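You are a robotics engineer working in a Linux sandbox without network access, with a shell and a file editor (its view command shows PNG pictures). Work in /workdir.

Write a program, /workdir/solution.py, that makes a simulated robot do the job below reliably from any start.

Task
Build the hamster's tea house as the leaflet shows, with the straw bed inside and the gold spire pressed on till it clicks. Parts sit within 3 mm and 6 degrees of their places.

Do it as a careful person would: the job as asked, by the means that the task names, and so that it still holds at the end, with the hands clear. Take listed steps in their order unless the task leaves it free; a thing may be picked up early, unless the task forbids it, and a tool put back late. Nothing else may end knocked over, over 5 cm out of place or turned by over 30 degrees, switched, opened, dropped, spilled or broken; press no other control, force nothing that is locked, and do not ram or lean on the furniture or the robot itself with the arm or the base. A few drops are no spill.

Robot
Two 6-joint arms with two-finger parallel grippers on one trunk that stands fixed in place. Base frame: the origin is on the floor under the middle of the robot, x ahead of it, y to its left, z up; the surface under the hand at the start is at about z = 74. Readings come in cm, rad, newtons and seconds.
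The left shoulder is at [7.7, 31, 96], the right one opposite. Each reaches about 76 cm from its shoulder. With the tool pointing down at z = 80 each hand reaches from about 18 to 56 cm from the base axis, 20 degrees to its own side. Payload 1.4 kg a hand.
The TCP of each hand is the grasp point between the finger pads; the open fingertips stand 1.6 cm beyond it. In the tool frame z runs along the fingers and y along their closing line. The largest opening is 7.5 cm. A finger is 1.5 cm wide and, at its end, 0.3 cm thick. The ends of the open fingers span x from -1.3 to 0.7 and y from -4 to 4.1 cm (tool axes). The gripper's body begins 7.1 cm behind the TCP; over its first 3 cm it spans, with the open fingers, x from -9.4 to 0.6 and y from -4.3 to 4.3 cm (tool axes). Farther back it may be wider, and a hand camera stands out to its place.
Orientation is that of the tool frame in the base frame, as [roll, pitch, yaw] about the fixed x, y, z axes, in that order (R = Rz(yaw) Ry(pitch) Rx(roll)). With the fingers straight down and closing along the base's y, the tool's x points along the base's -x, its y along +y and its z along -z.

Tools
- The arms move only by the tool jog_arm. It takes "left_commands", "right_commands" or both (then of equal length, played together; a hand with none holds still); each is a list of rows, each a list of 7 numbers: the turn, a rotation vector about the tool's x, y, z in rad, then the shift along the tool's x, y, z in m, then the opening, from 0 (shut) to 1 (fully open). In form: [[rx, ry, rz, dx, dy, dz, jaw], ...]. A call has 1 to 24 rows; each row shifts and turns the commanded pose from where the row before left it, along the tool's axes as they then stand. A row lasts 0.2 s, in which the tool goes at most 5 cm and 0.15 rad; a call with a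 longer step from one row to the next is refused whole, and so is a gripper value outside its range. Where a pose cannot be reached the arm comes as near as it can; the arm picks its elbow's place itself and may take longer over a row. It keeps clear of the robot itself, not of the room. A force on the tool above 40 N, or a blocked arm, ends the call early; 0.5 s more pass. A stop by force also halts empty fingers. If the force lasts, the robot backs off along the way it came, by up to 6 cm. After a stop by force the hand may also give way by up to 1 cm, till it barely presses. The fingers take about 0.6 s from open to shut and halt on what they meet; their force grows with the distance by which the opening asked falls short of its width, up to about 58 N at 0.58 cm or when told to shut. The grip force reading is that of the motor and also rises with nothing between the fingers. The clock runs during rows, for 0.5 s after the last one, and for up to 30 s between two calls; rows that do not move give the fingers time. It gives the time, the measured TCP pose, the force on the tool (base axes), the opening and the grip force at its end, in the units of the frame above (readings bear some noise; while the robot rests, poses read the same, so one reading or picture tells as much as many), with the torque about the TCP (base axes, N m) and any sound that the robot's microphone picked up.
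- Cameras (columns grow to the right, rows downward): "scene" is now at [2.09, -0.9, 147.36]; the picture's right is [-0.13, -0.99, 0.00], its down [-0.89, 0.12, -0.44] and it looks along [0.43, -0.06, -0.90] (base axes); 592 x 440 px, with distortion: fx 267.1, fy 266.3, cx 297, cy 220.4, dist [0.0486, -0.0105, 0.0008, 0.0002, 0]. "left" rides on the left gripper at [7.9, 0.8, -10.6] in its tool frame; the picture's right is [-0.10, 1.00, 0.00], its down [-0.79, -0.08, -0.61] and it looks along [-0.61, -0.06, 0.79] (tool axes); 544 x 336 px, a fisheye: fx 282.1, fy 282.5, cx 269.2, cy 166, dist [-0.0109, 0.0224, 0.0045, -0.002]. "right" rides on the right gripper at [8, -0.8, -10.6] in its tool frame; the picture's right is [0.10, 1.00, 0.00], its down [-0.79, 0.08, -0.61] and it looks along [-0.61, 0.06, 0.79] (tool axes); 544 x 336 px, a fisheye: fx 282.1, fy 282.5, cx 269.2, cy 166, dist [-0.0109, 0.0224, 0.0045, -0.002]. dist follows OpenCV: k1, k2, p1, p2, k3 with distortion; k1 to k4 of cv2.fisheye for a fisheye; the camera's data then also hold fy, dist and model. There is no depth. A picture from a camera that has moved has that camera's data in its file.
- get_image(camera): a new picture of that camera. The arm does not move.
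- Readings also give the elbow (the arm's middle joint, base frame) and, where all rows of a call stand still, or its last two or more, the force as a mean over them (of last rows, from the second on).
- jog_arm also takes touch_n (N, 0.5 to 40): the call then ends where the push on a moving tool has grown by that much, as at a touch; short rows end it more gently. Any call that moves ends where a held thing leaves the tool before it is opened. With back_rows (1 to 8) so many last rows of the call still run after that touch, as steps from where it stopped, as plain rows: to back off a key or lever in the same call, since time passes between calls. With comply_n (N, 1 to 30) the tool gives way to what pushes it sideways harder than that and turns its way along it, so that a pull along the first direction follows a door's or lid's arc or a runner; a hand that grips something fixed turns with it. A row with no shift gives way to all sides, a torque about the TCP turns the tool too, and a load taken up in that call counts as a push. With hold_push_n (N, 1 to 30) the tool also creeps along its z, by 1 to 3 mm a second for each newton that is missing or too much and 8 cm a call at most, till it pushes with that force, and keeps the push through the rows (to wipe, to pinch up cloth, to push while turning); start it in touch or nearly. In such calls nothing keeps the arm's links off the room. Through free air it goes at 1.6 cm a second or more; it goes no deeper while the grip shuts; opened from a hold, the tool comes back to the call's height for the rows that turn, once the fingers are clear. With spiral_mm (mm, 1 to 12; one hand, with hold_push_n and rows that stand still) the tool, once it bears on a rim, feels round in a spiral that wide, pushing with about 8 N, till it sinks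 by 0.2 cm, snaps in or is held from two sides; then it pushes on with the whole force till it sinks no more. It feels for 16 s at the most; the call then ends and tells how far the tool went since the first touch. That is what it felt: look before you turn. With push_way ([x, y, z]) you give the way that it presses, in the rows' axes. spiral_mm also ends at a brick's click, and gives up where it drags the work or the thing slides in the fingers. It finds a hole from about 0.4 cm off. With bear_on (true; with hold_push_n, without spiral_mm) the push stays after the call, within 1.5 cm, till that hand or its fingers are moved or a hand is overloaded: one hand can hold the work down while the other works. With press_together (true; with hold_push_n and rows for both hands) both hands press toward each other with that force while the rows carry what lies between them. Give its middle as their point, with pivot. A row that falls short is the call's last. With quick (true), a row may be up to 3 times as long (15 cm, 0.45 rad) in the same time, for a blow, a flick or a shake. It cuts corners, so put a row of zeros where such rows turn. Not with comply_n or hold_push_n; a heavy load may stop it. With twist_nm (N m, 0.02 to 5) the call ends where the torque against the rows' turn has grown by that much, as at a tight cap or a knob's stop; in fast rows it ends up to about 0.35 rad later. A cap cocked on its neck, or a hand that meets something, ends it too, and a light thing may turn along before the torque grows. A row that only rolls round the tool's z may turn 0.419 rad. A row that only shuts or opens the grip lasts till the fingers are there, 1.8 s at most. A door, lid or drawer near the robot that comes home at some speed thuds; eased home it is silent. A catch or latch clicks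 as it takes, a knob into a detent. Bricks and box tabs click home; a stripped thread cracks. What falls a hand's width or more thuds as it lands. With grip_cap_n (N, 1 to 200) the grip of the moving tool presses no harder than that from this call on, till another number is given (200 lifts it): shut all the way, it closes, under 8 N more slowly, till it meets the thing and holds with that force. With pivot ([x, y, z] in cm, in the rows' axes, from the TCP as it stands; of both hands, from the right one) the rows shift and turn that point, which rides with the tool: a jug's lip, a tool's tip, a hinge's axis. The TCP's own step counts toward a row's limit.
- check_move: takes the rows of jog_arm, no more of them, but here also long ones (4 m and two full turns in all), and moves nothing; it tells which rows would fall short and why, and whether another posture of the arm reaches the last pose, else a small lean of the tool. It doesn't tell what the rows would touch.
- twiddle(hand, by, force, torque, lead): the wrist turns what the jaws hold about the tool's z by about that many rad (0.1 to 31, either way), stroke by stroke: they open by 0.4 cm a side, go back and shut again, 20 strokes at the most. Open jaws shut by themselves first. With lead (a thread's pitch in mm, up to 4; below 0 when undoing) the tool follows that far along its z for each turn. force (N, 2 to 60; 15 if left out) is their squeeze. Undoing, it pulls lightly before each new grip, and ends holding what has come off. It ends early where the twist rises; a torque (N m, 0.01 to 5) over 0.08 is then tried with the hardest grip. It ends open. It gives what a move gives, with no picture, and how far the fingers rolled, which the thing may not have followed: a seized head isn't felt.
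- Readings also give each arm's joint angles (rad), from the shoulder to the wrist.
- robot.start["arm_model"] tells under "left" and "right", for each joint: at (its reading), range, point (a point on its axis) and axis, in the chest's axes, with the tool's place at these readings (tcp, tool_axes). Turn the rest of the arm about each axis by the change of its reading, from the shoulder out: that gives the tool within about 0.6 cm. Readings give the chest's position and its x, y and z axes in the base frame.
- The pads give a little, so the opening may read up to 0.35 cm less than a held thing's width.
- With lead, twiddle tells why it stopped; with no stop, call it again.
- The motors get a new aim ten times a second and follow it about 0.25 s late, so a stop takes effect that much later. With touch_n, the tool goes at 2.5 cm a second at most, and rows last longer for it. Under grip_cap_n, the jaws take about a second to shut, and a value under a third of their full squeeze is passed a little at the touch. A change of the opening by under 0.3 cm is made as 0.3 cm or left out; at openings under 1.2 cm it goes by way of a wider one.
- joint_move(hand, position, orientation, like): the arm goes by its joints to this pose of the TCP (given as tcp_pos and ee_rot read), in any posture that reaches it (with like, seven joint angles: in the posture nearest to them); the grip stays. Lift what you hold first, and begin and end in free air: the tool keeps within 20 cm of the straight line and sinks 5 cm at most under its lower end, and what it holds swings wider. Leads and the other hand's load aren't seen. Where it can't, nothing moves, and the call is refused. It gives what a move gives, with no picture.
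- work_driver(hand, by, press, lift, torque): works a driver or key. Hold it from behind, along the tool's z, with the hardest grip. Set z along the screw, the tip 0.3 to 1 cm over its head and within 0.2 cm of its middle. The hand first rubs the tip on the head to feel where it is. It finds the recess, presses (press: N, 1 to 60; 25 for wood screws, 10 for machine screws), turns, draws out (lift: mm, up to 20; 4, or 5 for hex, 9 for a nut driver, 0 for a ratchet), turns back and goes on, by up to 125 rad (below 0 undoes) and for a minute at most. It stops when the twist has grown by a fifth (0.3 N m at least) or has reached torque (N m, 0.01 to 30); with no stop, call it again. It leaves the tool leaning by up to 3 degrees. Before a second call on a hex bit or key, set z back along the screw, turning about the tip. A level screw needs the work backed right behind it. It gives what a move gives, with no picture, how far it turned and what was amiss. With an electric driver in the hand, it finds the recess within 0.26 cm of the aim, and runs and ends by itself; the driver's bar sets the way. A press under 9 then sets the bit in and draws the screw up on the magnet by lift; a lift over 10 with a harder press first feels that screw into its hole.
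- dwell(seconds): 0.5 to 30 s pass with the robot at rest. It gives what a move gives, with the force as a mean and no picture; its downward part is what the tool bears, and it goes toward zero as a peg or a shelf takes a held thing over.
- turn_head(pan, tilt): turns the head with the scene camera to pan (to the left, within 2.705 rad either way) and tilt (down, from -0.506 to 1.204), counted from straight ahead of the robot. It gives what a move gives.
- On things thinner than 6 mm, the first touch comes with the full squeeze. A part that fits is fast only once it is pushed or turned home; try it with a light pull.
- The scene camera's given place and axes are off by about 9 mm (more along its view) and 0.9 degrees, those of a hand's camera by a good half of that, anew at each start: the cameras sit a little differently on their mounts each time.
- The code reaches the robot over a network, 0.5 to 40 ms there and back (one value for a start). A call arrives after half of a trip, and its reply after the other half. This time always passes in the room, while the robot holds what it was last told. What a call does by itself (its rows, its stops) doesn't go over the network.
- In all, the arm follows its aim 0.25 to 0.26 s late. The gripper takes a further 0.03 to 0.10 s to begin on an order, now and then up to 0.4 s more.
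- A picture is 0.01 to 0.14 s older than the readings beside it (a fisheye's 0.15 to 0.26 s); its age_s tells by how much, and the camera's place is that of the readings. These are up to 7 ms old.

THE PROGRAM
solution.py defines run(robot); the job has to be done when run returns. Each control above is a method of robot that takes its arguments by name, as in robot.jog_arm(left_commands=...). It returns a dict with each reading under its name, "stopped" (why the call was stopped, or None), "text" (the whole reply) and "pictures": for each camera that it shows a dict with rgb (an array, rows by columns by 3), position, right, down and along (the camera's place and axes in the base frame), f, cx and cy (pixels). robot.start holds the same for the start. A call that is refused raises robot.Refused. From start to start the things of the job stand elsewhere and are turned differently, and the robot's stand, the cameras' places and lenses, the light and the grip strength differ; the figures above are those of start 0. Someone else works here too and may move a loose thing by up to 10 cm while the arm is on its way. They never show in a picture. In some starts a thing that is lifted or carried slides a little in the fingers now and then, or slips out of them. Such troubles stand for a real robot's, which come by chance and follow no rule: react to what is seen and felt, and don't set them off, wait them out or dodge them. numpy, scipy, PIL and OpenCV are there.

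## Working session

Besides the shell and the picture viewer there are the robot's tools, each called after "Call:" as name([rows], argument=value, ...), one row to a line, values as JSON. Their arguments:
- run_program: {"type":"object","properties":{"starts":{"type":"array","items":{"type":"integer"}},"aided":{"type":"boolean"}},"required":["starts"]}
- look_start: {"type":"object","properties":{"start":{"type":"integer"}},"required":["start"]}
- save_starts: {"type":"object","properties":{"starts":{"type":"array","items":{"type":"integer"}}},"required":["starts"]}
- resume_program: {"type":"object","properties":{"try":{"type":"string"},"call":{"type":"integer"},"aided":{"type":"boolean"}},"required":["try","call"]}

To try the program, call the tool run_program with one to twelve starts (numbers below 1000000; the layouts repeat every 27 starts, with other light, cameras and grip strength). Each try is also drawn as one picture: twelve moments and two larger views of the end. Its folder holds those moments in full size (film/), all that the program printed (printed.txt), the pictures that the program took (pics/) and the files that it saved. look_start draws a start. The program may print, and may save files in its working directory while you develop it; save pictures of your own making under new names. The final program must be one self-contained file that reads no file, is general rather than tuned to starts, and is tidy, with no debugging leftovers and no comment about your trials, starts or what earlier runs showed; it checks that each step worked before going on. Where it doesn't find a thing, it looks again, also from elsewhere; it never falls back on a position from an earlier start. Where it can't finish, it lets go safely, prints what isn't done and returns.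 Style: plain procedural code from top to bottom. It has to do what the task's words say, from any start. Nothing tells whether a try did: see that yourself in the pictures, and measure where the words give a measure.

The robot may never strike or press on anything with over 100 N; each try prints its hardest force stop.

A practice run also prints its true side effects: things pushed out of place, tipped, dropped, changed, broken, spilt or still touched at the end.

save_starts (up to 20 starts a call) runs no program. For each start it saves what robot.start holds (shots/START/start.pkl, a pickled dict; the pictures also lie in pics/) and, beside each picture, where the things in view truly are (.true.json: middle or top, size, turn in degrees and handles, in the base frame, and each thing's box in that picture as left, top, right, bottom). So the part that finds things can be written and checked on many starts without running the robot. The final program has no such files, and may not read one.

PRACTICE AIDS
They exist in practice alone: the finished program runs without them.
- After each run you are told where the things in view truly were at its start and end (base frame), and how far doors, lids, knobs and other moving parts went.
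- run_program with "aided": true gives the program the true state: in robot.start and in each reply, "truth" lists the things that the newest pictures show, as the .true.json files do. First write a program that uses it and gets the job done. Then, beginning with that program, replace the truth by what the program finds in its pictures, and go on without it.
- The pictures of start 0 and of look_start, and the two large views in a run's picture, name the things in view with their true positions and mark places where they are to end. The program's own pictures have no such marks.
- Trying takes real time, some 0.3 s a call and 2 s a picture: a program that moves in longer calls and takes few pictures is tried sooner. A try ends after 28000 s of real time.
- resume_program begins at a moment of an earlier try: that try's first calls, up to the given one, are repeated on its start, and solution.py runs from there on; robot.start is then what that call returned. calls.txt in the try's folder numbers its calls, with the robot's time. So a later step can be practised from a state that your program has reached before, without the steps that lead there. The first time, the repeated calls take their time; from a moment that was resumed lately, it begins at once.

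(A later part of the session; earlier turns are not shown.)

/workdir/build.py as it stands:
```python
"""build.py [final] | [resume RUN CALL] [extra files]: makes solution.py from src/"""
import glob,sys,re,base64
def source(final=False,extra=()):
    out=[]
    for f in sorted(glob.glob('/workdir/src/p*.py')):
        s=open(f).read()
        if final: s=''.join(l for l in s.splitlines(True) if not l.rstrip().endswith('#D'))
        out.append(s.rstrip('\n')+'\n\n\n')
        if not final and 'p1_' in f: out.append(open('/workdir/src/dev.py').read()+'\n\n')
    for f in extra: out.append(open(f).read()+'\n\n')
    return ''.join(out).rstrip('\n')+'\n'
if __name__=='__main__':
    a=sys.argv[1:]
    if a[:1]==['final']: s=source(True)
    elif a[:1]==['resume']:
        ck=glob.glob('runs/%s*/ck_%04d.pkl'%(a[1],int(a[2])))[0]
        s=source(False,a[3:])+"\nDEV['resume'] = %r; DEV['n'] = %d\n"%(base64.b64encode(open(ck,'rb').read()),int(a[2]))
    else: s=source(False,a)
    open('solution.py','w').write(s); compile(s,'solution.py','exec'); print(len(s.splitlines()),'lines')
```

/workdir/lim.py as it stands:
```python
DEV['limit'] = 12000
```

```bash
cd /workdir; cat src/p1_geo.py src/p3_kit.py
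```

```text
"""Builds the hamster's tea house.

Lengths are in cm. The board's frame has its origin on the mat under the middle of the house's floor, x away from
the robot and z up. Cameras and parts are located by fitting the edges of the kit's solids to the pictures.
"""
import cv2
import numpy as np
from scipy.ndimage import gaussian_filter1d
from scipy.spatial import ConvexHull
from scipy.spatial.distance import cdist
from scipy.spatial.transform import Rotation

X, Y, Z = np.eye(3)
DOWN = np.diag([-1.0, 1, -1])
S = {}  # the robot, its arms and what is known of the things on the table


# ---------------------------------------------------------------- turns and the arms' geometry

def rotm(turn):
    angle = np.linalg.norm(turn) + 1e-12
    x, y, z = np.asarray(turn) / angle
    cross = np.array([[0, -z, y], [z, 0, -x], [-y, x, 0]])
    return np.eye(3) + np.sin(angle) * cross + (1 - np.cos(angle)) * cross @ cross


def rotv(R):
    return Rotation.from_matrix(R).as_rotvec()


def rx(a):
    return np.array([[1, 0, 0], [0, np.cos(a), -np.sin(a)], [0, np.sin(a), np.cos(a)]])


def ry(a):
    return np.array([[np.cos(a), 0, np.sin(a)], [0, 1, 0], [-np.sin(a), 0, np.cos(a)]])


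def rz(a):
    return np.array([[np.cos(a), -np.sin(a), 0], [np.sin(a), np.cos(a), 0], [0, 0, 1]])


def unit(vector):
    return vector / (np.linalg.norm(vector) + 1e-12)


def degrees_between(a, b):
    return np.degrees(np.arccos(np.clip(unit(a) @ unit(b), -1, 1)))


def chain(outer, inner):
    """The pose (R, t) that is `inner` in the frame of `outer`."""
    return outer[0] @ inner[0], inner[1] @ outer[0].T + outer[1]


def undo(pose):
    return pose[0].T, -pose[0].T @ pose[1]


def lifted(pose, height):
    return pose[0], pose[1] + height * Z


UPPER, FORE, CRANK, WRIST, TIP = 26.4, np.hypot(24.5, 6), np.arctan2(6, 24.5), 7.4, np.array([4.4, 0, 16.63])
Q_LOW = np.array([-2.5, -1.5, 0.45, -1.53, -1.5, -2.05])
Q_HIGH = np.array([2.5, 2.05, 3.0, 1.53, 1.5, 2.05])


def links(q):
    """Shoulder, elbow, the two wrist joints and the TCP from the arm's foot, with the wrist's and the tool's axes."""
    pan = rz(q[0])
    shoulder = 2 * pan[:, 0]
    elbow = shoulder + UPPER * pan @ ry(q[1])[:, 2]
    pitch_joint = elbow + FORE * pan @ ry(q[1] + q[2] - CRANK)[:, 2]
    wrist = pan @ ry(q[1] + q[2] + q[3] - np.pi)
    yaw_joint = pitch_joint - WRIST * wrist[:, 2]
    R = wrist @ rx(q[4]) @ rz(q[5]) @ DOWN
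    return shoulder, elbow, pitch_joint, yaw_joint, yaw_joint + R @ TIP, wrist, R


def forward(q):
    *_, t, _, R = links(q)
    return R, t


def inverse(R, t):
    """Joint angles for a tool pose, or for many, and how much farther the arm could stretch."""
    x, y, z = (t - R @ TIP).T
    pan, turn = np.arctan2(y, x), (R @ DOWN).T
    ahead, aside = np.cos(pan) * turn[:, 0] + np.sin(pan) * turn[:, 1], np.cos(pan) * turn[:, 1] - np.sin(pan) * turn[:, 0]
    pitch = np.arctan2(ahead[2], turn[2, 2])
    out, up = np.hypot(x, y) - 2 + WRIST * np.sin(pitch), z + WRIST * np.cos(pitch)
    span = np.hypot(out, up)
    elbow = np.arccos(np.clip((span ** 2 - UPPER ** 2 - FORE ** 2) / (2 * UPPER * FORE), -1, 1))
    lean = np.arctan2(out, up) - np.arctan2(FORE * np.sin(elbow), UPPER + FORE * np.cos(elbow))
    q = [pan, lean, elbow + CRANK, pitch + np.pi - lean - elbow - CRANK,
         -np.arcsin(np.clip(aside[2], -1, 1)), np.arctan2(aside[0], aside[1])]
    return np.array(q).T, UPPER + FORE - span


# ---------------------------------------------------------------- the kit

SIGNS = (-1, 1)
MAT, TABLE_TOP, MAT_HEIGHT = (15.0, 39.0), -1.7, 75.7
POST_HOLDERS = [(11.8, 18 + 5.8 * k, 1.0) for k in range(4)]
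PAPER_HOLDER, DOOR_HOLDER = (5.2, 30, 0), (-0.8, 21.5, 0)
WINDOW_HOLDERS, RAIL_HOLDERS = [(-8.2, 22.5, 0), (-8.2, 33.5, 0)], [(-2.5, -32.5, 0), (-8, -32.5, 0)]
FRONT, MIDDLE, BACK, SIDE, VERANDA, DECK = -2.7, 1.5, 5.7, 5.4, -6.7, 1.2


def hole(half, z, at):
    return stack((half, half, z - 0.01), (half, half, z + 0.003), at=at), DARK


def board_model():
    """The mat with the floor's jig and the parts' holders."""
    pieces = [(box(-MAT[0], MAT[0], -MAT[1], MAT[1], TABLE_TOP, 0), GREEN)]
    slots = ([(at, 4.2, 0.24) for at in (PAPER_HOLDER, DOOR_HOLDER)] + [(at, 2.5, 0.24) for at in WINDOW_HOLDERS]
             + [(at, 2.3, 0.35) for at in RAIL_HOLDERS])
    for s in SIGNS:
        pieces += [(box(s * 7.76, s * 8.94, -2.4, 2.4, 0, 1), WOOD), (box(-2.4, 2.4, s * 7.66, s * 8.84, 0, 1), WOOD)]
        for (x, y, _), half, gap in slots:
            pieces.append((box(x + s * gap, x + s * (gap + 0.5), y - half, y + half, 0, 1.07), WOOD))
    for at in POST_HOLDERS:
        pieces += [(stack((1.3, 1.3, 0), (1.3, 1.3, 0.96), at=at), WOOD), hole(0.5, 0.96, at)]
    return shape(pieces)


def floor_model():
    pieces = [(box(-7.7, 7.7, -7.6, 7.6, 0, DECK), (DARK, DARK, WOOD))]
    for s in SIGNS:
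        pieces += [hole(0.51, DECK, (x, s * SIDE)) for x in (FRONT, BACK)]
        pieces += [hole(0.32, DECK, (VERANDA, s * y)) for y in (3.3, 6.7)]
        pieces += [(box(MIDDLE + s * 2.3, MIDDLE + s * 2.7, -3.3, 3.3, DECK, 1.5), WOOD),
                   (box(MIDDLE - 2.3, MIDDLE + 2.3, s * 2.9, s * 3.3, DECK, 1.5), WOOD)]
    return shape(pieces)


def post_model():
    """A post stands on its shoulder, at z = 0."""
    corner = np.vstack([box(0.23, 0.9, 0.23, 0.9, 0, 6.9), box(0.37, 0.9, 0.37, 0.9, 6.9, 7.2)[1::2]])
    return shape([(corner * [i, j, 1], RED) for i in SIGNS for j in SIGNS]
                 + [(stack((0.5, 0.5, 0), (0.5, 0.5, 6.9), (0.36, 0.36, 7.2)), (ANY, ANY, RED)),
                    (lathe((0.3, 7.2), (0.3, 8.05), (0.18, 8.2)), WOOD),
                    (stack((0.46, 0.46, 0), (0.46, 0.46, -0.8), (0.3, 0.3, -1)), WOOD)])


def wall_model(half):
    return shape([(box(-0.18, 0.18, -half, half, 0, 7.1), (WOOD, BROWN, BROWN))])


def rail_model():
    return shape([(box(-0.3, 0.3, -2.3, 2.3, 2.83, 3.6), RED), (box(-0.18, 0.18, -1.4, 1.4, 1.7, 2.1), RED)]
                 + [(stack((0.3, 0.3, 0), (0.3, 0.3, 2.83), at=(0, 1.7 * s)), RED) for s in SIGNS])


def wide_roof_model():
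    return shape([(stack((6.9, 8.1, 0), (6.9, 8.1, 0.4), (5.4, 6.6, 1.2)), GREY),
                  (stack((2, 2, 1.2), (2, 2, 2.6), (1.8, 1.8, 2.9)), WOOD)]
                 + [(lathe((0.36, 1.19), (0.36, 1.203), at=(4.2 * i, SIDE * j), n=8), DARK) for i in SIGNS for j in SIGNS])


def storey_model():
    walls = [(box(2.04, 2.5, -2.5, 2.5, 0, 3.6) @ rz(k * np.pi / 2), RED) for k in range(4)]
    panes = [(box(2.49, 2.51, s * 0.14, s * 1.57, 0.88, 2.72) @ rz(k * np.pi / 2), ANY) for k in range(4) for s in SIGNS]
    return shape(walls + panes)


def top_roof_model():
    return shape([(stack((1.8, 1.8, 0), (2, 2, 0.2), (2, 2, 0.8)), ANY),
                  (stack((4.2, 4.2, 0.8), (4.2, 4.2, 1.1), (1.08, 1.08, 2.8)), GREY),
                  (lathe((0.92, 2.8), (0.92, 4.2)), RED), (lathe((0.31, 4.2), (0.31, 4.95), (0.2, 5.1)), WOOD)])


def spire_model():
    return shape([(lathe((0.75, 0), (0.75, 1.15), (0.43, 2.16), (0.03, 3.2)), GOLD)])


def bed_model():
    return shape([(box(-1.73, 1.73, -2.8, 2.8, 0.22, 1.2), STRAW), (stack((2, 2.6, 0), (2.2, 2.8, 0.22)), ANY)]
                 + [(box(1.73 * s, 2.22 * s, -2.8, 2.8, 0.22, 1.2), MOSS) for s in SIGNS])


def holds_of(grips):
    """All ways for the tool to point at the grips: its turns in the part's frame, with each grip's point, width and dislike."""
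    holds = []
    for point, axis, width, dislike in grips:
        for closing in (axis, -axis):
            for angle in np.radians(np.arange(0, 360, 7.5)):
                along = rotm(closing * angle) @ (X if axis[2] else -Z)
                holds.append((np.array([np.cross(closing, along), closing, along]).T, point, width, dislike))
    return [np.array(column, float) for column in zip(*holds)]


def kind(name, model, colour, turns, bites, grips, rests, holders=(), entry=0.0, rocks=0.0, pins=0.0):
    """A sort of part, which looks alike in so many turns about its z and meets a seat first at its own height `entry`.
    A grip is a point, a closing axis, a width and a dislike; the fingertips reach beyond the point by one of the bites.
    A rest is a way to lie on the table, with its number of like turns. Holders are seats where it can wait.
    Let go at a tilt of up to `rocks`, it settles upright. Beside its seat's mouth, `pins` may stand this high."""
    lo, hi = model['lo'].min(0), model['hi'].max(0)
    return dict(name=name, model=model, colour=colour, turns=turns, bites=bites, holds=holds_of(grips), rests=rests,
                holders=[(np.eye(3), np.array(at, float)) for at in holders], entry=entry * Z, rocks=rocks, pins=pins,
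                skin=skin(model, 0.8), sole=skin(model, np.linalg.norm(hi - lo) / 28),
                middle=(lo + hi) / 2, radius=np.linalg.norm(hi - lo) / 2, span=hi[:2].max())


def wall_kind(half):
    grips = [((0, y, 6.2), X, 0.36, abs(y) / 5) for y in np.linspace(1.7 - half, half - 1.7, 5)]
    return kind('wall', wall_model(half), WOOD, 2, (1.2,), grips, [(LYING, 1)],
                [PAPER_HOLDER, DOOR_HOLDER] + WINDOW_HOLDERS, pins=1.0)


UPRIGHT, LYING = np.eye(3), ry(np.pi / 2)
POST_HOLES = [(BACK, -SIDE, DECK), (FRONT, -SIDE, DECK), (BACK, SIDE, DECK), (FRONT, SIDE, DECK)]
BED = kind('bed', bed_model(), STRAW, 2, (0.45, 0.3, 0.15),
           [((0, y, 1.0), X, 4.4, abs(y) / 2) for y in (0, -1.1, 1.1, -2, 2)]
           + [((x, 0, 1.0), Y, 5.6, abs(x) / 2) for x in (0, -0.8, 0.8, -1.5, 1.5)], [(UPRIGHT, 2)])
POST = kind('post', post_model(), RED, 4, (1.5, 0.6), [((0, 0, 5.4), axis, 1.8, 0) for axis in (X, Y)], [(LYING, 1)],
            POST_HOLDERS + POST_HOLES, entry=-1.0)
LONG_WALL, SHORT_WALL = wall_kind(4.85), wall_kind(3.65)
RAIL = kind('railing', rail_model(), RED, 2, (1.0, 0.6), [((0, 0, 3.2), X, 0.6, 0), ((0, 0, 3.2), Y, 4.6, 2)], [(LYING, 1)],
            RAIL_HOLDERS)
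WIDE_ROOF = kind('wide roof', wide_roof_model(), GREY, 2, (0.7, 0.5, 0.3), [((0, 0, 2.3), axis, 4.0, 0) for axis in (X, Y)],
                 [(UPRIGHT, 2)], entry=0.65)
STOREY = kind('storey', storey_model(), RED, 4, (1.2, 0.6), [((0, 0, 2.2), axis, 5.0, 0) for axis in (X, Y)],
              [(UPRIGHT, 4), (LYING, 1)], rocks=0.26)
TOP_ROOF = kind('pointed roof', top_roof_model(), GREY, 4, (0.6, 0.45, 0.3),
                [((0, 0, 3.7), rz(k * np.pi / 8)[0], 1.8, 0) for k in range(8)], [(UPRIGHT, 4)])
SPIRE = kind('spire', spire_model(), GOLD, 12, (0.55, 0.4, 0.25),
             [((0, 0, 0.9), rz(k * np.pi / 6)[1], 1.5, 0) for k in range(6)],
             [(UPRIGHT, 12), (ry(1.88), 1), (LYING, 1)], rocks=0.35)

TABLE = shape([(box(-19, 62, -70, 60, -5, TABLE_TOP), ANY)])
ROOM_WALL = shape([(box(-80, 80, -90, -67, -2, 90), ANY)])
LEAFLET = shape([(np.array([[x + k, y, z] for y in (-21.2, 21.2) for x, z in ((0, 0), (15.1, 26)) for k in (0, 0.3)]), WHITE)])
HOUSE = shape([(box(FRONT - 1, BACK + 1, -SIDE - 1, SIDE + 1, 0, 18), ANY), (box(-7, MIDDLE + 6.9, -8.1, 8.1, 0, 9), ANY)])
# The trunk and the head's mast in the robot's frame, with the margin that the arms keep from them.
TRUNK = shape([(box(-30, 17.7, -43, 43, 50, 91.5), ANY), (box(-30, 6, -7, 7, 50, 150), ANY)])


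def leaflet_space(half):
    """The space that the leaning leaflet and its stand take up."""
    return shape([(np.array([[x, y, z] for y in (-half, half) for x, z in ((-0.6, 0), (14.5, 27), (25, 27), (25, 0))]), ANY)])


def finger_model(*levels, side):
    """A finger from sections (front x, back x, thickness, z) in the tool's frame, with the jaws shut."""
    sections = [[[x, 0, z], [back, 0, z], [x, side * thick, z], [back, side * thick / 2, z]] for x, back, thick, z in levels]
    return shape([(np.array(a + b), HAND) for a, b in zip(sections, sections[1:])])


FINGER_END = 1.55
FINGERS = [finger_model((0.58, -0.68, 0.27, FINGER_END), (0.74, -2.8, 0.63, -1.41), (1.05, -5.1, 1.82, -5.1), side=s)
           for s in SIGNS]
KNUCKLES = [finger_model((1, -7, 1.9, -5.1), (1, -9.2, 2.3, -5.8), (1, -9.2, 2.3, -6.7), side=s) for s in SIGNS]
WEB = finger_model((-1, -2.1, 0.8, -0.1), (-2, -3.7, 1.4, -1.8), (-3, -5.4, 2, -3), (-4, -9.3, 2.6, -4.5), (-4, -9.3, 2.6, -5.5), side=1)
PALM = shape([(box(-9.3, 0.6, -4.3, 4.3, -8.7, -6.7), HAND), (lathe((3, -8.7), (3, -19), at=(-4.4, 0), n=8), HAND)])
FINGER_SKIN = np.vstack([skin(FINGERS[1], 0.5), skin(KNUCKLES[1], 1.2), skin(WEB, 0.9)])
PALM_SKIN = skin(PALM, 1.5)
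```

```bash
cd /workdir; cp -r src src_031; python3 build.py lim.py
```

```text
2220 lines
```

Call:
run_program(starts=[78,54,87,16,58,26,73,20,105,108,141,129])

```text
start 78: the program ran to its end; ended at 1512 s after 1073 calls; force stops 0; side effects: none; picture: runs/031_start78/film.png
truly, at the start (base frame, cm): straw bed block middle [22.7, -11.9, 76.3], turned 124.0 degrees; grooved corner post middle [49.1, 9.0, 80.3], turned -90.0 degrees; grooved corner post middle [49.1, 14.8, 80.3], turned -90.0 degrees; grooved corner post middle [49.1, 20.6, 80.3], turned -90.0 degrees; grooved corner post middle [49.1, 26.4, 80.3], turned -90.0 degrees; paper-paned wall middle [42.5, 21.0, 79.2], turned -90.0 degrees; round-window wall middle [29.1, 13.5, 79.2], turned -90.0 degrees; round-window wall middle [29.1, 24.5, 79.2], turned -90.0 degrees; doorway wall middle [36.5, 12.5, 79.2], turned -90.0 degrees; wide lower roof middle [43.5, -29.0, 77.1], turned -90.0 degrees; red upper storey middle [34.6, -50.4, 76.7], turned -172.0 degrees; pointed top roof middle [23.0, -25.3, 78.2], turned -164.0 degrees; veranda railing middle [34.8, -41.5, 77.5], turned -90.0 degrees; veranda railing middle [29.3, -41.5, 77.5], turned -90.0 degrees; gold roof spire middle [34.5, -37.1, 76.4], turned -2.0 degrees; tea house floor middle [37.3, -9.0, 76.4], turned -90.0 degrees
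truly, at the end (base frame, cm): straw bed block middle [38.8, -9.1, 77.5], turned -90.0 degrees; grooved corner post middle [43.1, -14.4, 80.5], turned -180.0 degrees; grooved corner post middle [34.7, -14.4, 80.5], turned -180.0 degrees; grooved corner post middle [43.1, -3.6, 80.5], turned -90.0 degrees; grooved corner post middle [34.6, -3.6, 80.5], turned -179.0 degrees; round-window wall middle [38.8, -14.4, 80.4], turned -180.0 degrees; round-window wall middle [38.8, -3.6, 80.4], turned -180.0 degrees; doorway wall middle [34.7, -9.0, 80.4], turned -90.0 degrees; wide lower roof middle [38.9, -9.0, 84.8], turned -90.0 degrees; red upper storey middle [38.9, -9.0, 86.4], turned -90.0 degrees; pointed top roof middle [19.4, -25.8, 77.1], turned -174.0 degrees; veranda railing middle [30.6, -4.1, 77.7], turned 90.0 degrees; veranda railing middle [30.7, -14.1, 77.7], turned 90.0 degrees; gold roof spire middle [34.5, -37.1, 76.4], turned -2.0 degrees; tea house floor middle [37.3, -9.0, 76.4], turned -90.0 degrees; tea house kit board middle [37.3, -9.0, 75.4], turned -90.0 degrees
Stopped: there is no way to grip the pointed roof. Not in place: pointed roof, spire.

start 54: the program ran to its end; ended at 1402 s after 1024 calls; force stops 0; side effects: none; picture: runs/031_start54/film.png
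truly, at the start (base frame, cm): straw bed block middle [24.9, 9.9, 76.3], turned -11.0 degrees; grooved corner post middle [49.1, 14.0, 80.3], turned -90.0 degrees; grooved corner post middle [49.1, 19.8, 80.3], turned -90.0 degrees; grooved corner post middle [49.1, 25.6, 80.3], turned -90.0 degrees; grooved corner post middle [49.1, 31.4, 80.3], turned -90.0 degrees; paper-paned wall middle [42.5, 26.0, 79.2], turned -90.0 degrees; round-window wall middle [29.1, 18.5, 79.2], turned -90.0 degrees; round-window wall middle [29.1, 29.5, 79.2], turned -90.0 degrees; doorway wall middle [36.5, 17.5, 79.2], turned -90.0 degrees; wide lower roof middle [43.5, -24.0, 77.1], turned -90.0 degrees; red upper storey middle [24.6, -42.0, 77.5], turned 163.0 degrees; pointed top roof middle [26.8, -19.9, 78.2], turned 111.0 degrees; veranda railing middle [34.8, -36.5, 77.5], turned -90.0 degrees; veranda railing middle [29.3, -36.5, 77.5], turned -90.0 degrees; gold roof spire middle [52.0, -37.3, 76.4], turned -98.0 degrees; tea house floor middle [37.3, -4.0, 76.4], turned -90.0 degrees
truly, at the end (base frame, cm): straw bed block middle [38.7, -4.1, 77.5], turned -90.0 degrees; grooved corner post middle [43.1, -9.4, 80.5], turned 180.0 degrees; grooved corner post middle [34.6, -9.4, 80.5], turned 180.0 degrees; grooved corner post middle [43.0, 1.4, 80.5], turned -90.0 degrees; grooved corner post middle [34.6, 1.4, 80.5], turned -90.0 degrees; round-window wall middle [38.9, -9.4, 80.4], turned 180.0 degrees; doorway wall middle [34.6, -4.0, 80.4], turned -90.0 degrees; wide lower roof middle [38.8, -4.0, 84.8], turned -90.0 degrees; red upper storey middle [38.9, -4.1, 86.4], turned 0.0 degrees; pointed top roof middle [38.9, -4.0, 89.9], turned -180.0 degrees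; veranda railing middle [30.6, 1.0, 77.7], turned 90.0 degrees; veranda railing middle [30.6, -9.0, 77.7], turned 90.0 degrees; gold roof spire middle [38.9, -4.0, 93.2], turned 57.0 degrees
The tea house is built.

start 87: the program ran to its end; ended at 1692 s after 1220 calls; force stops 0; side effects: none; picture: runs/031_start87/film.png
truly, at the start (base frame, cm): straw bed block middle [21.8, 23.3, 76.1], turned 127.0 degrees; grooved corner post middle [49.1, 9.0, 80.3], turned -90.0 degrees; grooved corner post middle [49.1, 14.8, 80.3], turned -90.0 degrees; grooved corner post middle [49.1, 20.6, 80.3], turned -90.0 degrees; grooved corner post middle [49.1, 26.4, 80.3], turned -90.0 degrees; paper-paned wall middle [42.5, 21.0, 79.2], turned -90.0 degrees; round-window wall middle [29.1, 13.5, 79.2], turned -90.0 degrees; round-window wall middle [29.1, 24.5, 79.2], turned -90.0 degrees; doorway wall middle [36.5, 12.5, 79.2], turned -90.0 degrees; wide lower roof middle [43.5, -29.0, 77.1], turned -90.0 degrees; red upper storey middle [43.1, -45.0, 77.5], turned -48.0 degrees; pointed top roof middle [26.5, -22.9, 78.2], turned 10.0 degrees; veranda railing middle [34.8, -41.5, 77.5], turned -90.0 degrees; veranda railing middle [29.3, -41.5, 77.5], turned -90.0 degrees; gold roof spire middle [53.8, -33.6, 74.6], turned -144.0 degrees; tea house floor middle [37.3, -9.0, 76.4], turned -90.0 degrees
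truly, at the end (base frame, cm): straw bed block middle [38.7, -8.9, 77.5], turned -90.0 degrees; grooved corner post middle [43.0, -14.3, 80.5], turned 180.0 degrees; grooved corner post middle [34.6, -14.3, 80.5], turned 180.0 degrees; grooved corner post middle [43.0, -3.6, 80.5], turned -180.0 degrees; grooved corner post middle [34.6, -3.6, 80.5], turned -180.0 degrees; round-window wall middle [38.8, -14.4, 80.4], turned 180.0 degrees; round-window wall middle [38.8, -3.5, 80.4], turned 180.0 degrees; doorway wall middle [34.6, -8.9, 80.4], turned -90.0 degrees; wide lower roof middle [38.8, -9.0, 84.8], turned -90.0 degrees; red upper storey middle [38.9, -9.0, 86.4], turned 0.0 degrees; pointed top roof middle [38.9, -9.0, 89.9], turned 0.0 degrees; veranda railing middle [30.6, -4.0, 77.7], turned 90.0 degrees; veranda railing middle [30.6, -13.9, 77.7], turned 90.0 degrees; gold roof spire middle [38.9, -9.0, 93.2], turned 11.0 degrees; tea house floor middle [37.3, -9.0, 76.4], turned -90.0 degrees; tea house kit board middle [37.3, -9.0, 75.4], turned -90.0 degrees
The tea house is built.

start 16: the program ran to its end; ended at 1398 s after 1090 calls; force stops 0; side effects: none; picture: runs/031_start16/film.png
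truly, at the start (base frame, cm): straw bed block middle [52.0, 24.6, 76.3], turned -92.0 degrees; grooved corner post middle [59.1, 24.0, 80.3], turned -90.0 degrees; grooved corner post middle [59.1, 29.8, 80.3], turned -90.0 degrees; grooved corner post middle [59.1, 35.6, 80.3], turned -90.0 degrees; grooved corner post middle [59.1, 41.4, 80.3], turned -90.0 degrees; paper-paned wall middle [52.5, 36.0, 79.2], turned -90.0 degrees; round-window wall middle [39.1, 28.5, 79.2], turned -90.0 degrees; round-window wall middle [39.1, 39.5, 79.2], turned -90.0 degrees; doorway wall middle [46.5, 27.5, 79.2], turned -90.0 degrees; wide lower roof middle [53.5, -14.0, 77.1], turned -90.0 degrees; red upper storey middle [53.3, -35.1, 76.8], turned 80.0 degrees; pointed top roof middle [35.4, -10.2, 78.2], turned -117.0 degrees; veranda railing middle [44.8, -26.5, 77.5], turned -90.0 degrees; veranda railing middle [39.3, -26.5, 77.5], turned -90.0 degrees; gold roof spire middle [47.4, -32.5, 76.4], turned -105.0 degrees
truly, at the end (base frame, cm): straw bed block middle [48.8, 6.0, 77.5], turned -90.0 degrees; grooved corner post middle [53.0, 0.6, 80.5], turned -90.0 degrees; grooved corner post middle [44.7, 0.6, 80.5], turned -90.0 degrees; grooved corner post middle [53.1, 11.5, 80.5], turned -90.0 degrees; grooved corner post middle [44.6, 11.4, 80.5], turned -90.0 degrees; paper-paned wall middle [53.1, 6.0, 80.4], turned -90.0 degrees; round-window wall middle [48.8, 0.7, 80.4], turned 0.0 degrees; round-window wall middle [48.8, 11.5, 80.4], turned 180.0 degrees; doorway wall middle [44.6, 6.0, 80.4], turned -90.0 degrees; wide lower roof middle [48.9, 6.0, 84.8], turned -90.0 degrees; red upper storey middle [49.0, 6.0, 86.4], turned -180.0 degrees; pointed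 top roof middle [49.0, 6.0, 89.9], turned -90.0 degrees; veranda railing middle [40.7, 11.0, 77.7], turned -90.0 degrees; veranda railing middle [40.6, 1.1, 77.7], turned -91.0 degrees; gold roof spire middle [49.0, 6.0, 93.2], turned 165.0 degrees
The tea house is built.

start 58: the program ran to its end; ended at 1394 s after 992 calls; force stops 0; side effects: none; picture: runs/031_start58/film.png
truly, at the start (base frame, cm): straw bed block middle [26.5, 7.8, 75.9], turned -4.0 degrees; grooved corner post middle [54.1, 29.0, 80.3], turned -90.0 degrees; grooved corner post middle [54.1, 34.8, 80.3], turned -90.0 degrees; grooved corner post middle [54.1, 40.6, 80.3], turned -90.0 degrees; grooved corner post middle [54.1, 46.4, 80.3], turned -90.0 degrees; paper-paned wall middle [47.5, 41.0, 79.2], turned -90.0 degrees; round-window wall middle [34.1, 33.5, 79.2], turned -90.0 degrees; round-window wall middle [34.1, 44.5, 79.2], turned -90.0 degrees; doorway wall middle [41.5, 32.5, 79.2], turned -90.0 degrees; wide lower roof middle [48.5, -9.0, 77.1], turned -90.0 degrees; red upper storey middle [45.8, -23.7, 77.5], turned 29.0 degrees; pointed top roof middle [32.2, -10.4, 78.2], turned 106.0 degrees; veranda railing middle [39.8, -21.5, 77.5], turned -90.0 degrees; veranda railing middle [34.3, -21.5, 77.5], turned -90.0 degrees; gold roof spire middle [52.7, -29.2, 74.6], turned 98.0 degrees; tea house floor middle [42.3, 11.0, 76.4], turned -90.0 degrees
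truly, at the end (base frame, cm): straw bed block middle [43.7, 11.1, 77.5], turned -90.0 degrees; grooved corner post middle [48.0, 5.7, 80.5], turned -90.0 degrees; grooved corner post middle [39.6, 5.7, 80.5], turned -90.0 degrees; grooved corner post middle [48.0, 16.5, 80.5], turned -90.0 degrees; grooved corner post middle [39.6, 16.5, 80.5], turned -90.0 degrees; paper-paned wall middle [48.1, 11.0, 80.4], turned 90.0 degrees; round-window wall middle [43.9, 5.7, 80.4], turned -179.0 degrees; doorway wall middle [39.6, 11.0, 80.4], turned 90.0 degrees; wide lower roof middle [43.8, 11.0, 84.8], turned -90.0 degrees; red upper storey middle [43.9, 11.1, 86.4], turned 90.0 degrees; pointed top roof middle [43.9, 11.1, 89.9], turned 180.0 degrees; veranda railing middle [35.6, 16.1, 77.7], turned 90.0 degrees; veranda railing middle [35.6, 6.1, 77.7], turned -90.0 degrees; gold roof spire middle [43.9, 11.1, 93.2], turned -162.0 degrees; tea house floor middle [42.3, 11.1, 76.4], turned -90.0 degrees; tea house kit board middle [42.3, 11.0, 75.4], turned -90.0 degrees
The tea house is built.

start 26: the program ran to its end; ended at 1406 s after 1066 calls; force stops 0; side effects: none; picture: runs/031_start26/film.png
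truly, at the start (base frame, cm): straw bed block middle [52.6, 43.1, 76.3], turned 162.0 degrees; grooved corner post middle [64.1, 24.0, 80.3], turned -90.0 degrees; grooved corner post middle [64.1, 29.8, 80.3], turned -90.0 degrees; grooved corner post middle [64.1, 35.6, 80.3], turned -90.0 degrees; grooved corner post middle [64.1, 41.4, 80.3], turned -90.0 degrees; paper-paned wall middle [57.5, 36.0, 79.2], turned -90.0 degrees; round-window wall middle [44.1, 28.5, 79.2], turned -90.0 degrees; round-window wall middle [44.1, 39.5, 79.2], turned -90.0 degrees; doorway wall middle [51.5, 27.5, 79.2], turned -90.0 degrees; wide lower roof middle [58.5, -14.0, 77.1], turned -90.0 degrees; red upper storey middle [56.7, -26.6, 77.5], turned -11.0 degrees; pointed top roof middle [38.9, -1.6, 78.2], turned 0.0 degrees; veranda railing middle [49.8, -26.5, 77.5], turned -90.0 degrees; veranda railing middle [44.3, -26.5, 77.5], turned -90.0 degrees; gold roof spire middle [41.0, -28.4, 76.4], turned -52.0 degrees; tea house floor middle [52.3, 6.0, 76.4], turned -90.0 degrees
truly, at the end (base frame, cm): straw bed block middle [53.7, 6.1, 77.5], turned 90.0 degrees; grooved corner post middle [58.1, 0.6, 80.5], turned -90.0 degrees; grooved corner post middle [49.7, 0.6, 80.5], turned -90.0 degrees; grooved corner post middle [58.0, 11.4, 80.5], turned -90.0 degrees; grooved corner post middle [49.6, 11.4, 80.5], turned -90.0 degrees; paper-paned wall middle [58.0, 6.0, 80.4], turned -90.0 degrees; round-window wall middle [53.9, 0.6, 80.4], turned 0.0 degrees; round-window wall middle [53.8, 11.4, 80.4], turned 180.0 degrees; doorway wall middle [49.7, 6.0, 80.4], turned -90.0 degrees; wide lower roof middle [53.9, 6.0, 84.8], turned -90.0 degrees; red upper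 storey middle [53.9, 6.1, 86.4], turned 0.0 degrees; pointed top roof middle [54.0, 6.1, 89.9], turned 0.0 degrees; veranda railing middle [45.6, 11.0, 77.7], turned -90.0 degrees; veranda railing middle [45.7, 1.0, 77.7], turned -90.0 degrees; gold roof spire middle [54.0, 6.1, 93.2], turned 162.0 degrees
The tea house is built.

start 73: the program ran to its end; ended at 1589 s after 1171 calls; force stops 0; side effects: none; picture: runs/031_start73/film.png
truly, at the start (base frame, cm): straw bed block middle [60.5, -10.0, 76.3], turned -90.0 degrees; grooved corner post middle [59.1, 14.0, 80.3], turned -90.0 degrees; grooved corner post middle [59.1, 19.8, 80.3], turned -90.0 degrees; grooved corner post middle [59.1, 25.6, 80.3], turned -90.0 degrees; grooved corner post middle [59.1, 31.4, 80.3], turned -90.0 degrees; paper-paned wall middle [52.5, 26.0, 79.2], turned -90.0 degrees; round-window wall middle [39.1, 18.5, 79.2], turned -90.0 degrees; round-window wall middle [39.1, 29.5, 79.2], turned -90.0 degrees; doorway wall middle [46.5, 17.5, 79.2], turned -90.0 degrees; wide lower roof middle [53.5, -24.0, 77.1], turned -90.0 degrees; red upper storey middle [58.8, -37.5, 77.5], turned -94.0 degrees; pointed top roof middle [37.1, -17.6, 78.2], turned 171.0 degrees; veranda railing middle [44.8, -36.5, 77.5], turned -90.0 degrees; veranda railing middle [39.3, -36.5, 77.5], turned -90.0 degrees; gold roof spire middle [31.5, -9.8, 74.6], turned -6.0 degrees; tea house floor middle [47.3, -4.0, 76.4], turned -90.0 degrees
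truly, at the end (base frame, cm): straw bed block middle [48.8, -4.1, 77.5], turned -90.0 degrees; grooved corner post middle [53.1, -9.4, 80.5], turned -90.0 degrees; grooved corner post middle [44.7, -9.4, 80.5], turned 179.0 degrees; grooved corner post middle [53.1, 1.4, 80.5], turned -90.0 degrees; grooved corner post middle [44.7, 1.4, 80.5], turned -90.0 degrees; paper-paned wall middle [53.1, -3.9, 80.4], turned -90.0 degrees; round-window wall middle [48.9, -9.4, 80.4], turned -180.0 degrees; round-window wall middle [48.8, 1.5, 80.4], turned 0.0 degrees; doorway wall middle [44.7, -4.0, 80.4], turned -90.0 degrees; wide lower roof middle [48.9, -3.9, 84.8], turned -90.0 degrees; red upper storey middle [48.9, -3.9, 86.4], turned -89.0 degrees; pointed top roof middle [48.9, -3.9, 89.9], turned -179.0 degrees; veranda railing middle [40.7, 1.1, 77.7], turned 90.0 degrees; veranda railing middle [40.7, -8.9, 77.7], turned 90.0 degrees; gold roof spire middle [48.9, -3.9, 93.2], turned -125.0 degrees
The tea house is built.

start 20: the program ran to its end; ended at 1560 s after 1171 calls; force stops 0; side effects: none; picture: runs/031_start20/film.png
truly, at the start (base frame, cm): straw bed block middle [34.2, 17.8, 76.3], turned -75.0 degrees; grooved corner post middle [59.1, 9.0, 80.3], turned -90.0 degrees; grooved corner post middle [59.1, 14.8, 80.3], turned -90.0 degrees; grooved corner post middle [59.1, 20.6, 80.3], turned -90.0 degrees; grooved corner post middle [59.1, 26.4, 80.3], turned -90.0 degrees; paper-paned wall middle [52.5, 21.0, 79.2], turned -90.0 degrees; round-window wall middle [39.1, 13.5, 79.2], turned -90.0 degrees; round-window wall middle [39.1, 24.5, 79.2], turned -90.0 degrees; doorway wall middle [46.5, 12.5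, 79.2], turned -90.0 degrees; wide lower roof middle [58.4, -41.9, 77.1], turned -133.0 degrees; red upper storey middle [34.1, -38.0, 77.5], turned 153.0 degrees; pointed top roof middle [34.3, -27.2, 78.2], turned 110.0 degrees; veranda railing middle [44.8, -41.5, 77.5], turned -90.0 degrees; veranda railing middle [39.3, -41.5, 77.5], turned -90.0 degrees; gold roof spire middle [54.7, -25.2, 76.4], turned 160.0 degrees
truly, at the end (base frame, cm): straw bed block middle [48.8, -9.0, 77.5], turned -90.0 degrees; grooved corner post middle [53.0, -14.4, 80.5], turned -90.0 degrees; grooved corner post middle [44.6, -14.4, 80.5], turned 180.0 degrees; grooved corner post middle [53.0, -3.6, 80.5], turned -90.0 degrees; grooved corner post middle [44.6, -3.6, 80.5], turned -90.0 degrees; round-window wall middle [48.9, -14.4, 80.4], turned 180.0 degrees; round-window wall middle [48.8, -3.6, 80.4], turned 0.0 degrees; doorway wall middle [44.6, -9.0, 80.4], turned -90.0 degrees; wide lower roof middle [48.8, -9.0, 84.8], turned -90.0 degrees; red upper storey middle [48.8, -9.0, 86.4], turned 90.0 degrees; pointed top roof middle [48.8, -9.1, 89.9], turned 0.0 degrees; veranda railing middle [40.6, -4.0, 77.7], turned 90.0 degrees; veranda railing middle [40.6, -14.0, 77.7], turned 90.0 degrees; gold roof spire middle [48.8, -9.1, 93.2], turned 99.0 degrees
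The tea house is built.

start 105: the program ran to its end; ended at 1464 s after 997 calls; force stops 0; side effects: none; picture: runs/031_start105/film.png
truly, at the start (base frame, cm): straw bed block middle [22.7, -11.9, 76.3], turned 124.0 degrees; grooved corner post middle [49.1, 9.0, 80.3], turned -90.0 degrees; grooved corner post middle [49.1, 14.8, 80.3], turned -90.0 degrees; grooved corner post middle [49.1, 20.6, 80.3], turned -90.0 degrees; grooved corner post middle [49.1, 26.4, 80.3], turned -90.0 degrees; paper-paned wall middle [42.5, 21.0, 79.2], turned -90.0 degrees; round-window wall middle [29.1, 13.5, 79.2], turned -90.0 degrees; round-window wall middle [29.1, 24.5, 79.2], turned -90.0 degrees; doorway wall middle [36.5, 12.5, 79.2], turned -90.0 degrees; wide lower roof middle [43.5, -29.0, 77.1], turned -90.0 degrees; red upper storey middle [34.5, -50.4, 76.7], turned -172.0 degrees; pointed top roof middle [23.0, -25.3, 78.2], turned -164.0 degrees; veranda railing middle [34.8, -41.5, 77.5], turned -90.0 degrees; veranda railing middle [29.3, -41.5, 77.5], turned -90.0 degrees; gold roof spire middle [34.5, -37.1, 76.4], turned -2.0 degrees; tea house floor middle [37.3, -9.0, 76.4], turned -90.0 degrees
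truly, at the end (base frame, cm): straw bed block middle [38.7, -9.1, 77.5], turned 90.0 degrees; grooved corner post middle [43.0, -14.4, 80.5], turned 180.0 degrees; grooved corner post middle [34.6, -14.4, 80.5], turned 180.0 degrees; grooved corner post middle [43.0, -3.6, 80.5], turned -90.0 degrees; grooved corner post middle [34.6, -3.6, 80.5], turned 180.0 degrees; round-window wall middle [38.9, -14.4, 80.4], turned 180.0 degrees; doorway wall middle [34.6, -9.0, 80.4], turned -90.0 degrees; wide lower roof middle [38.8, -9.0, 84.8], turned -90.0 degrees; red upper storey middle [38.8, -9.0, 86.4], turned -90.0 degrees; pointed top roof middle [38.8, -9.0, 89.9], turned 0.0 degrees; veranda railing middle [30.6, -4.0, 77.7], turned 90.0 degrees; veranda railing middle [30.6, -14.0, 77.7], turned 90.0 degrees; gold roof spire middle [38.8, -9.0, 93.2], turned 68.0 degrees; tea house floor middle [37.3, -9.0, 76.4], turned -90.0 degrees; tea house kit board middle [37.3, -9.0, 75.4], turned -90.0 degrees
The tea house is built.

start 108: the program ran to its end; ended at 1254 s after 920 calls; force stops 0; side effects: none; picture: runs/031_start108/film.png
truly, at the start (base frame, cm): straw bed block middle [24.9, 9.9, 76.3], turned -11.0 degrees; grooved corner post middle [49.1, 14.0, 80.3], turned -90.0 degrees; grooved corner post middle [49.1, 19.8, 80.3], turned -90.0 degrees; grooved corner post middle [49.1, 25.6, 80.3], turned -90.0 degrees; grooved corner post middle [49.1, 31.4, 80.3], turned -90.0 degrees; paper-paned wall middle [42.5, 26.0, 79.2], turned -90.0 degrees; round-window wall middle [29.1, 18.5, 79.2], turned -90.0 degrees; round-window wall middle [29.1, 29.5, 79.2], turned -90.0 degrees; doorway wall middle [36.5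, 17.5, 79.2], turned -90.0 degrees; wide lower roof middle [43.5, -24.0, 77.1], turned -90.0 degrees; red upper storey middle [24.6, -42.0, 77.5], turned 163.0 degrees; pointed top roof middle [26.8, -19.9, 78.2], turned 111.0 degrees; veranda railing middle [34.8, -36.5, 77.5], turned -90.0 degrees; veranda railing middle [29.3, -36.5, 77.5], turned -90.0 degrees; gold roof spire middle [52.0, -37.3, 76.4], turned -98.0 degrees; tea house floor middle [37.3, -4.0, 76.4], turned -90.0 degrees
truly, at the end (base frame, cm): straw bed block middle [38.7, -4.1, 77.5], turned -90.0 degrees; grooved corner post middle [43.0, -9.4, 80.5], turned 180.0 degrees; grooved corner post middle [34.6, -9.4, 80.5], turned -180.0 degrees; grooved corner post middle [43.1, 1.4, 80.5], turned -90.0 degrees; grooved corner post middle [34.6, 1.4, 80.5], turned -90.0 degrees; round-window wall middle [38.9, -9.3, 80.4], turned 180.0 degrees; round-window wall middle [38.9, 1.4, 80.4], turned 180.0 degrees; doorway wall middle [34.6, -4.0, 80.4], turned -90.0 degrees; wide lower roof middle [38.9, -4.1, 84.8], turned -90.0 degrees; red upper storey middle [38.8, -4.1, 86.4], turned 0.0 degrees; pointed top roof middle [38.8, -4.1, 89.9], turned 180.0 degrees; veranda railing middle [30.7, 1.1, 77.7], turned 90.0 degrees; veranda railing middle [30.6, -8.9, 77.7], turned -90.0 degrees; gold roof spire middle [38.8, -4.1, 93.2], turned -127.0 degrees
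The tea house is built.

start 141: the program ran to its end; ended at 1497 s after 1070 calls; force stops 0; side effects: none; picture: runs/031_start141/film.png
truly, at the start (base frame, cm): straw bed block middle [21.8, 23.3, 76.1], turned 127.0 degrees; grooved corner post middle [49.1, 9.0, 80.3], turned -90.0 degrees; grooved corner post middle [49.1, 14.8, 80.3], turned -90.0 degrees; grooved corner post middle [49.1, 20.6, 80.3], turned -90.0 degrees; grooved corner post middle [49.1, 26.4, 80.3], turned -90.0 degrees; paper-paned wall middle [42.5, 21.0, 79.2], turned -90.0 degrees; round-window wall middle [29.1, 13.5, 79.2], turned -90.0 degrees; round-window wall middle [29.1, 24.5, 79.2], turned -90.0 degrees; doorway wall middle [36.5, 12.5, 79.2], turned -90.0 degrees; wide lower roof middle [43.5, -29.0, 77.1], turned -90.0 degrees; red upper storey middle [43.1, -45.0, 77.5], turned -49.0 degrees; pointed top roof middle [26.5, -22.9, 78.2], turned 10.0 degrees; veranda railing middle [34.8, -41.5, 77.5], turned -90.0 degrees; veranda railing middle [29.3, -41.5, 77.5], turned -90.0 degrees; gold roof spire middle [53.8, -33.6, 74.6], turned -144.0 degrees; tea house floor middle [37.3, -9.0, 76.4], turned -90.0 degrees
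truly, at the end (base frame, cm): straw bed block middle [38.7, -9.1, 77.5], turned 90.0 degrees; grooved corner post middle [43.0, -14.4, 80.5], turned -180.0 degrees; grooved corner post middle [34.6, -14.4, 80.5], turned 180.0 degrees; grooved corner post middle [43.0, -3.6, 80.5], turned 179.0 degrees; grooved corner post middle [34.6, -3.6, 80.5], turned -180.0 degrees; round-window wall middle [38.8, -14.4, 80.4], turned -179.0 degrees; round-window wall middle [38.8, -3.6, 80.4], turned -180.0 degrees; doorway wall middle [34.6, -9.0, 80.4], turned -90.0 degrees; wide lower roof middle [38.8, -9.0, 84.8], turned -90.0 degrees; red upper storey middle [38.8, -9.0, 86.4], turned 0.0 degrees; pointed top roof middle [38.8, -9.0, 89.9], turned 0.0 degrees; veranda railing middle [30.6, -4.0, 77.7], turned 90.0 degrees; veranda railing middle [30.6, -14.0, 77.7], turned 90.0 degrees; gold roof spire middle [38.8, -9.0, 93.2], turned 8.0 degrees; tea house floor middle [37.3, -9.0, 76.4], turned -90.0 degrees; tea house kit board middle [37.3, -9.0, 75.4], turned -90.0 degrees
The tea house is built.

start 129: the program ran to its end; ended at 1613 s after 1139 calls; force stops 0; side effects: none; picture: runs/031_start129/film.png
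truly, at the start (base frame, cm): straw bed block middle [38.5, 11.0, 76.3], turned 153.0 degrees; grooved corner post middle [64.1, 24.0, 80.3], turned -90.0 degrees; grooved corner post middle [64.1, 29.8, 80.3], turned -90.0 degrees; grooved corner post middle [64.1, 35.6, 80.3], turned -90.0 degrees; grooved corner post middle [64.1, 41.4, 80.3], turned -90.0 degrees; paper-paned wall middle [57.5, 36.0, 79.2], turned -90.0 degrees; round-window wall middle [44.1, 28.5, 79.2], turned -90.0 degrees; round-window wall middle [44.1, 39.5, 79.2], turned -90.0 degrees; doorway wall middle [51.5, 27.5, 79.2], turned -90.0 degrees; wide lower roof middle [58.5, -14.0, 77.1], turned -90.0 degrees; red upper storey middle [38.5, -19.6, 77.5], turned -27.0 degrees; pointed top roof middle [37.9, -2.0, 78.2], turned -88.0 degrees; veranda railing middle [49.8, -26.5, 77.5], turned -90.0 degrees; veranda railing middle [44.3, -26.5, 77.5], turned -90.0 degrees; gold roof spire middle [46.4, -32.4, 76.4], turned 146.0 degrees; tea house floor middle [52.3, 6.0, 76.4], turned -90.0 degrees
truly, at the end (base frame, cm): straw bed block middle [53.7, 6.1, 77.5], turned 90.0 degrees; grooved corner post middle [58.0, 0.6, 80.5], turned -90.0 degrees; grooved corner post middle [49.6, 0.6, 80.5], turned -90.0 degrees; grooved corner post middle [58.0, 11.4, 80.5], turned -91.0 degrees; grooved corner post middle [49.6, 11.5, 80.5], turned -91.0 degrees; paper-paned wall middle [58.0, 6.0, 80.4], turned -90.0 degrees; round-window wall middle [53.7, 0.6, 80.4], turned 0.0 degrees; round-window wall middle [53.7, 11.5, 80.4], turned -180.0 degrees; doorway wall middle [49.6, 6.1, 80.4], turned -90.0 degrees; wide lower roof middle [58.5, -14.0, 77.1], turned -90.0 degrees; red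 upper storey middle [38.5, -19.6, 77.5], turned -26.0 degrees; pointed top roof middle [37.9, -2.0, 78.2], turned -88.0 degrees; veranda railing middle [49.8, -26.5, 77.5], turned -90.0 degrees; veranda railing middle [44.3, -26.5, 77.5], turned -90.0 degrees; gold roof spire middle [46.5, -32.2, 76.4], turned 56.0 degrees
Stopped: the wall is nowhere to be seen. Not in place: wall, railing, railing, wide roof, storey, pointed roof, spire.
```

```bash
cd /workdir; cat sm.sh lg.sh lw.py; ./sm.sh 031
```

```text
#!/bin/bash
# sm.sh RUN : calls per step and troubles
for d in runs/$1*; do echo -n "${d##*start}: "; awk '/=====/{n=substr($1,2)+0; if(p!="") printf "%d%s ", n-p, (k>1?"(x" k ")":""); p=n; k=0} /\] lowered/{k++} /TROUBLE|STOP|REFUSED/{t=t "\n      " substr($0,1,110)} END{print "| real " r t} /===== end/{r=$(NF-2)}' $d/log.txt | head -${2:-8}; done
#!/bin/bash
# lg.sh RUN from to [exclude pattern]
awk -F'[][]' -v a=$2 -v b=$3 '/^\[[0-9]+\]/{on=($2+0>=a && $2+0<=b)} on' runs/$1*/log.txt | grep -v "guess\|  camera\|${4:-  miss}" | sed 's/np.float64//g; s/array//g; s/  */ /g; s/\[ /[/g; s/ \]/]/g; s/[(),]//g' | cut -c1-${5:-170}
import sys,re,glob
import numpy as np
MOUTH=dict(bed=.3,post=1,railing=1,wide=1,storey=1.7,pointed=.8,spire=.9)
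for d in sorted(sum([glob.glob('runs/%s*'%r) for r in sys.argv[1:]],[])):
    cur=[];name=''
    for l in open(d+'/log.txt'):
        m=re.search(r'===== step (\d+) (\w+)',l)
        if m: name=m[2]; k=m[1]
        m=re.search(r'plan \w+ .* \((\S+), (\S+)\)$',l)
        if m: mouth=float(m[1])
        m=re.search(r'  lower (\S+) \[(.*?)\] F \[(.*?)\]',l)
        if m: cur.append([float(m[1]),*map(float,m[2].split()),*map(float,m[3].split(','))])
        if 'line up' in l: cur=[]
        m=re.search(r'^\[(\d+)\] lowered (\S+) \[(.*?)\]',l)
        if m and cur:
            h=float(m[2]); c=np.array(cur); e=np.array(m[3].split(),float)
            if h>max(.18,.1*mouth) and not(name=='spire' and h<.78):
                print(d[5:],m[1],name,'mouth',mouth,'h %.2f (%.2f)'%(h-mouth,c[-1,0]-mouth),'n',len(c),'Fz',c[-3:,9].round(1),'err',c[-1,1:3],e[[0,1,3,4,5]])
            cur=[]
105: 6 61 64 49 47 49 60 59 65 71 54 50 49 48 68 173 | real 2110.02
108: 6 43 47 54 63 41 63 63 67 71 59 60 54 58 47 100 | real 1727.14
129: 6 52 51 53 99(x2) 54 74 75 68 583(x2) | real 1891.01
      [678] TROUBLE the wall has not stayed in its place
      [759] TROUBLE the wall is nowhere to be seen
      [832] TROUBLE the wall is nowhere to be seen
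      [845] TROUBLE there is no way to grip the wall
      [917] TROUBLE the wall is nowhere to be seen
      [990] TROUBLE the wall is nowhere to be seen
      [1063] TROUBLE the wall is nowhere to be seen
141: 12 104 112(x2) 59 54 48 55 62 79 68 63 48 48 45 48 141 | real 2204.02
      [171] TROUBLE the seat is out of reach with this grip
16: 6 47 60 110(x2) 48 51 78 64 56 75 103(x2) 58 99(x2) 56 48 107 | real 2174.00
20: 6 48 198(x4) 86 56 43 72 71 63 124(x2) 48 60 54 61 44 113 | real 2346.76
26: 6 54 49 47 54 46 70 64 64 210(x5) 56 50 44 54 46 128 | real 2195.74
54: 6 41 62 52 59 50 55 66 72 57 58 93(x2) 53 55 61 160 | real 2005.06
58: 6 50 51 45 66 46 77 56 56 61 55 101(x2) 57 52 45 144 | real 2087.64
73: 132 47 119(x2) 58 45 44 64 72 64 62 62 103(x2) 51 48 59 117 | real 2586.86
78: 6 104 73 49 53 60 57 62 77 71 47 58 43 50 239 | real 1948.62
      [857] TROUBLE there is no way to grip the pointed roof
      [889] TROUBLE there is no way to grip the pointed roof
      [921] TROUBLE there is no way to grip the pointed roof
      [953] TROUBLE there is no way to grip the pointed roof
      [980] TROUBLE there is no way to grip the pointed roof
      [1007] TROUBLE there is no way to grip the pointed roof
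      [1039] TROUBLE there is no way to grip the pointed roof
87: 12 239(x2) 64 54 47 49 63 74 68 64 61 54 55 56 55 181 | real 2549.44
      [1073] TROUBLE the right arm is too short
```

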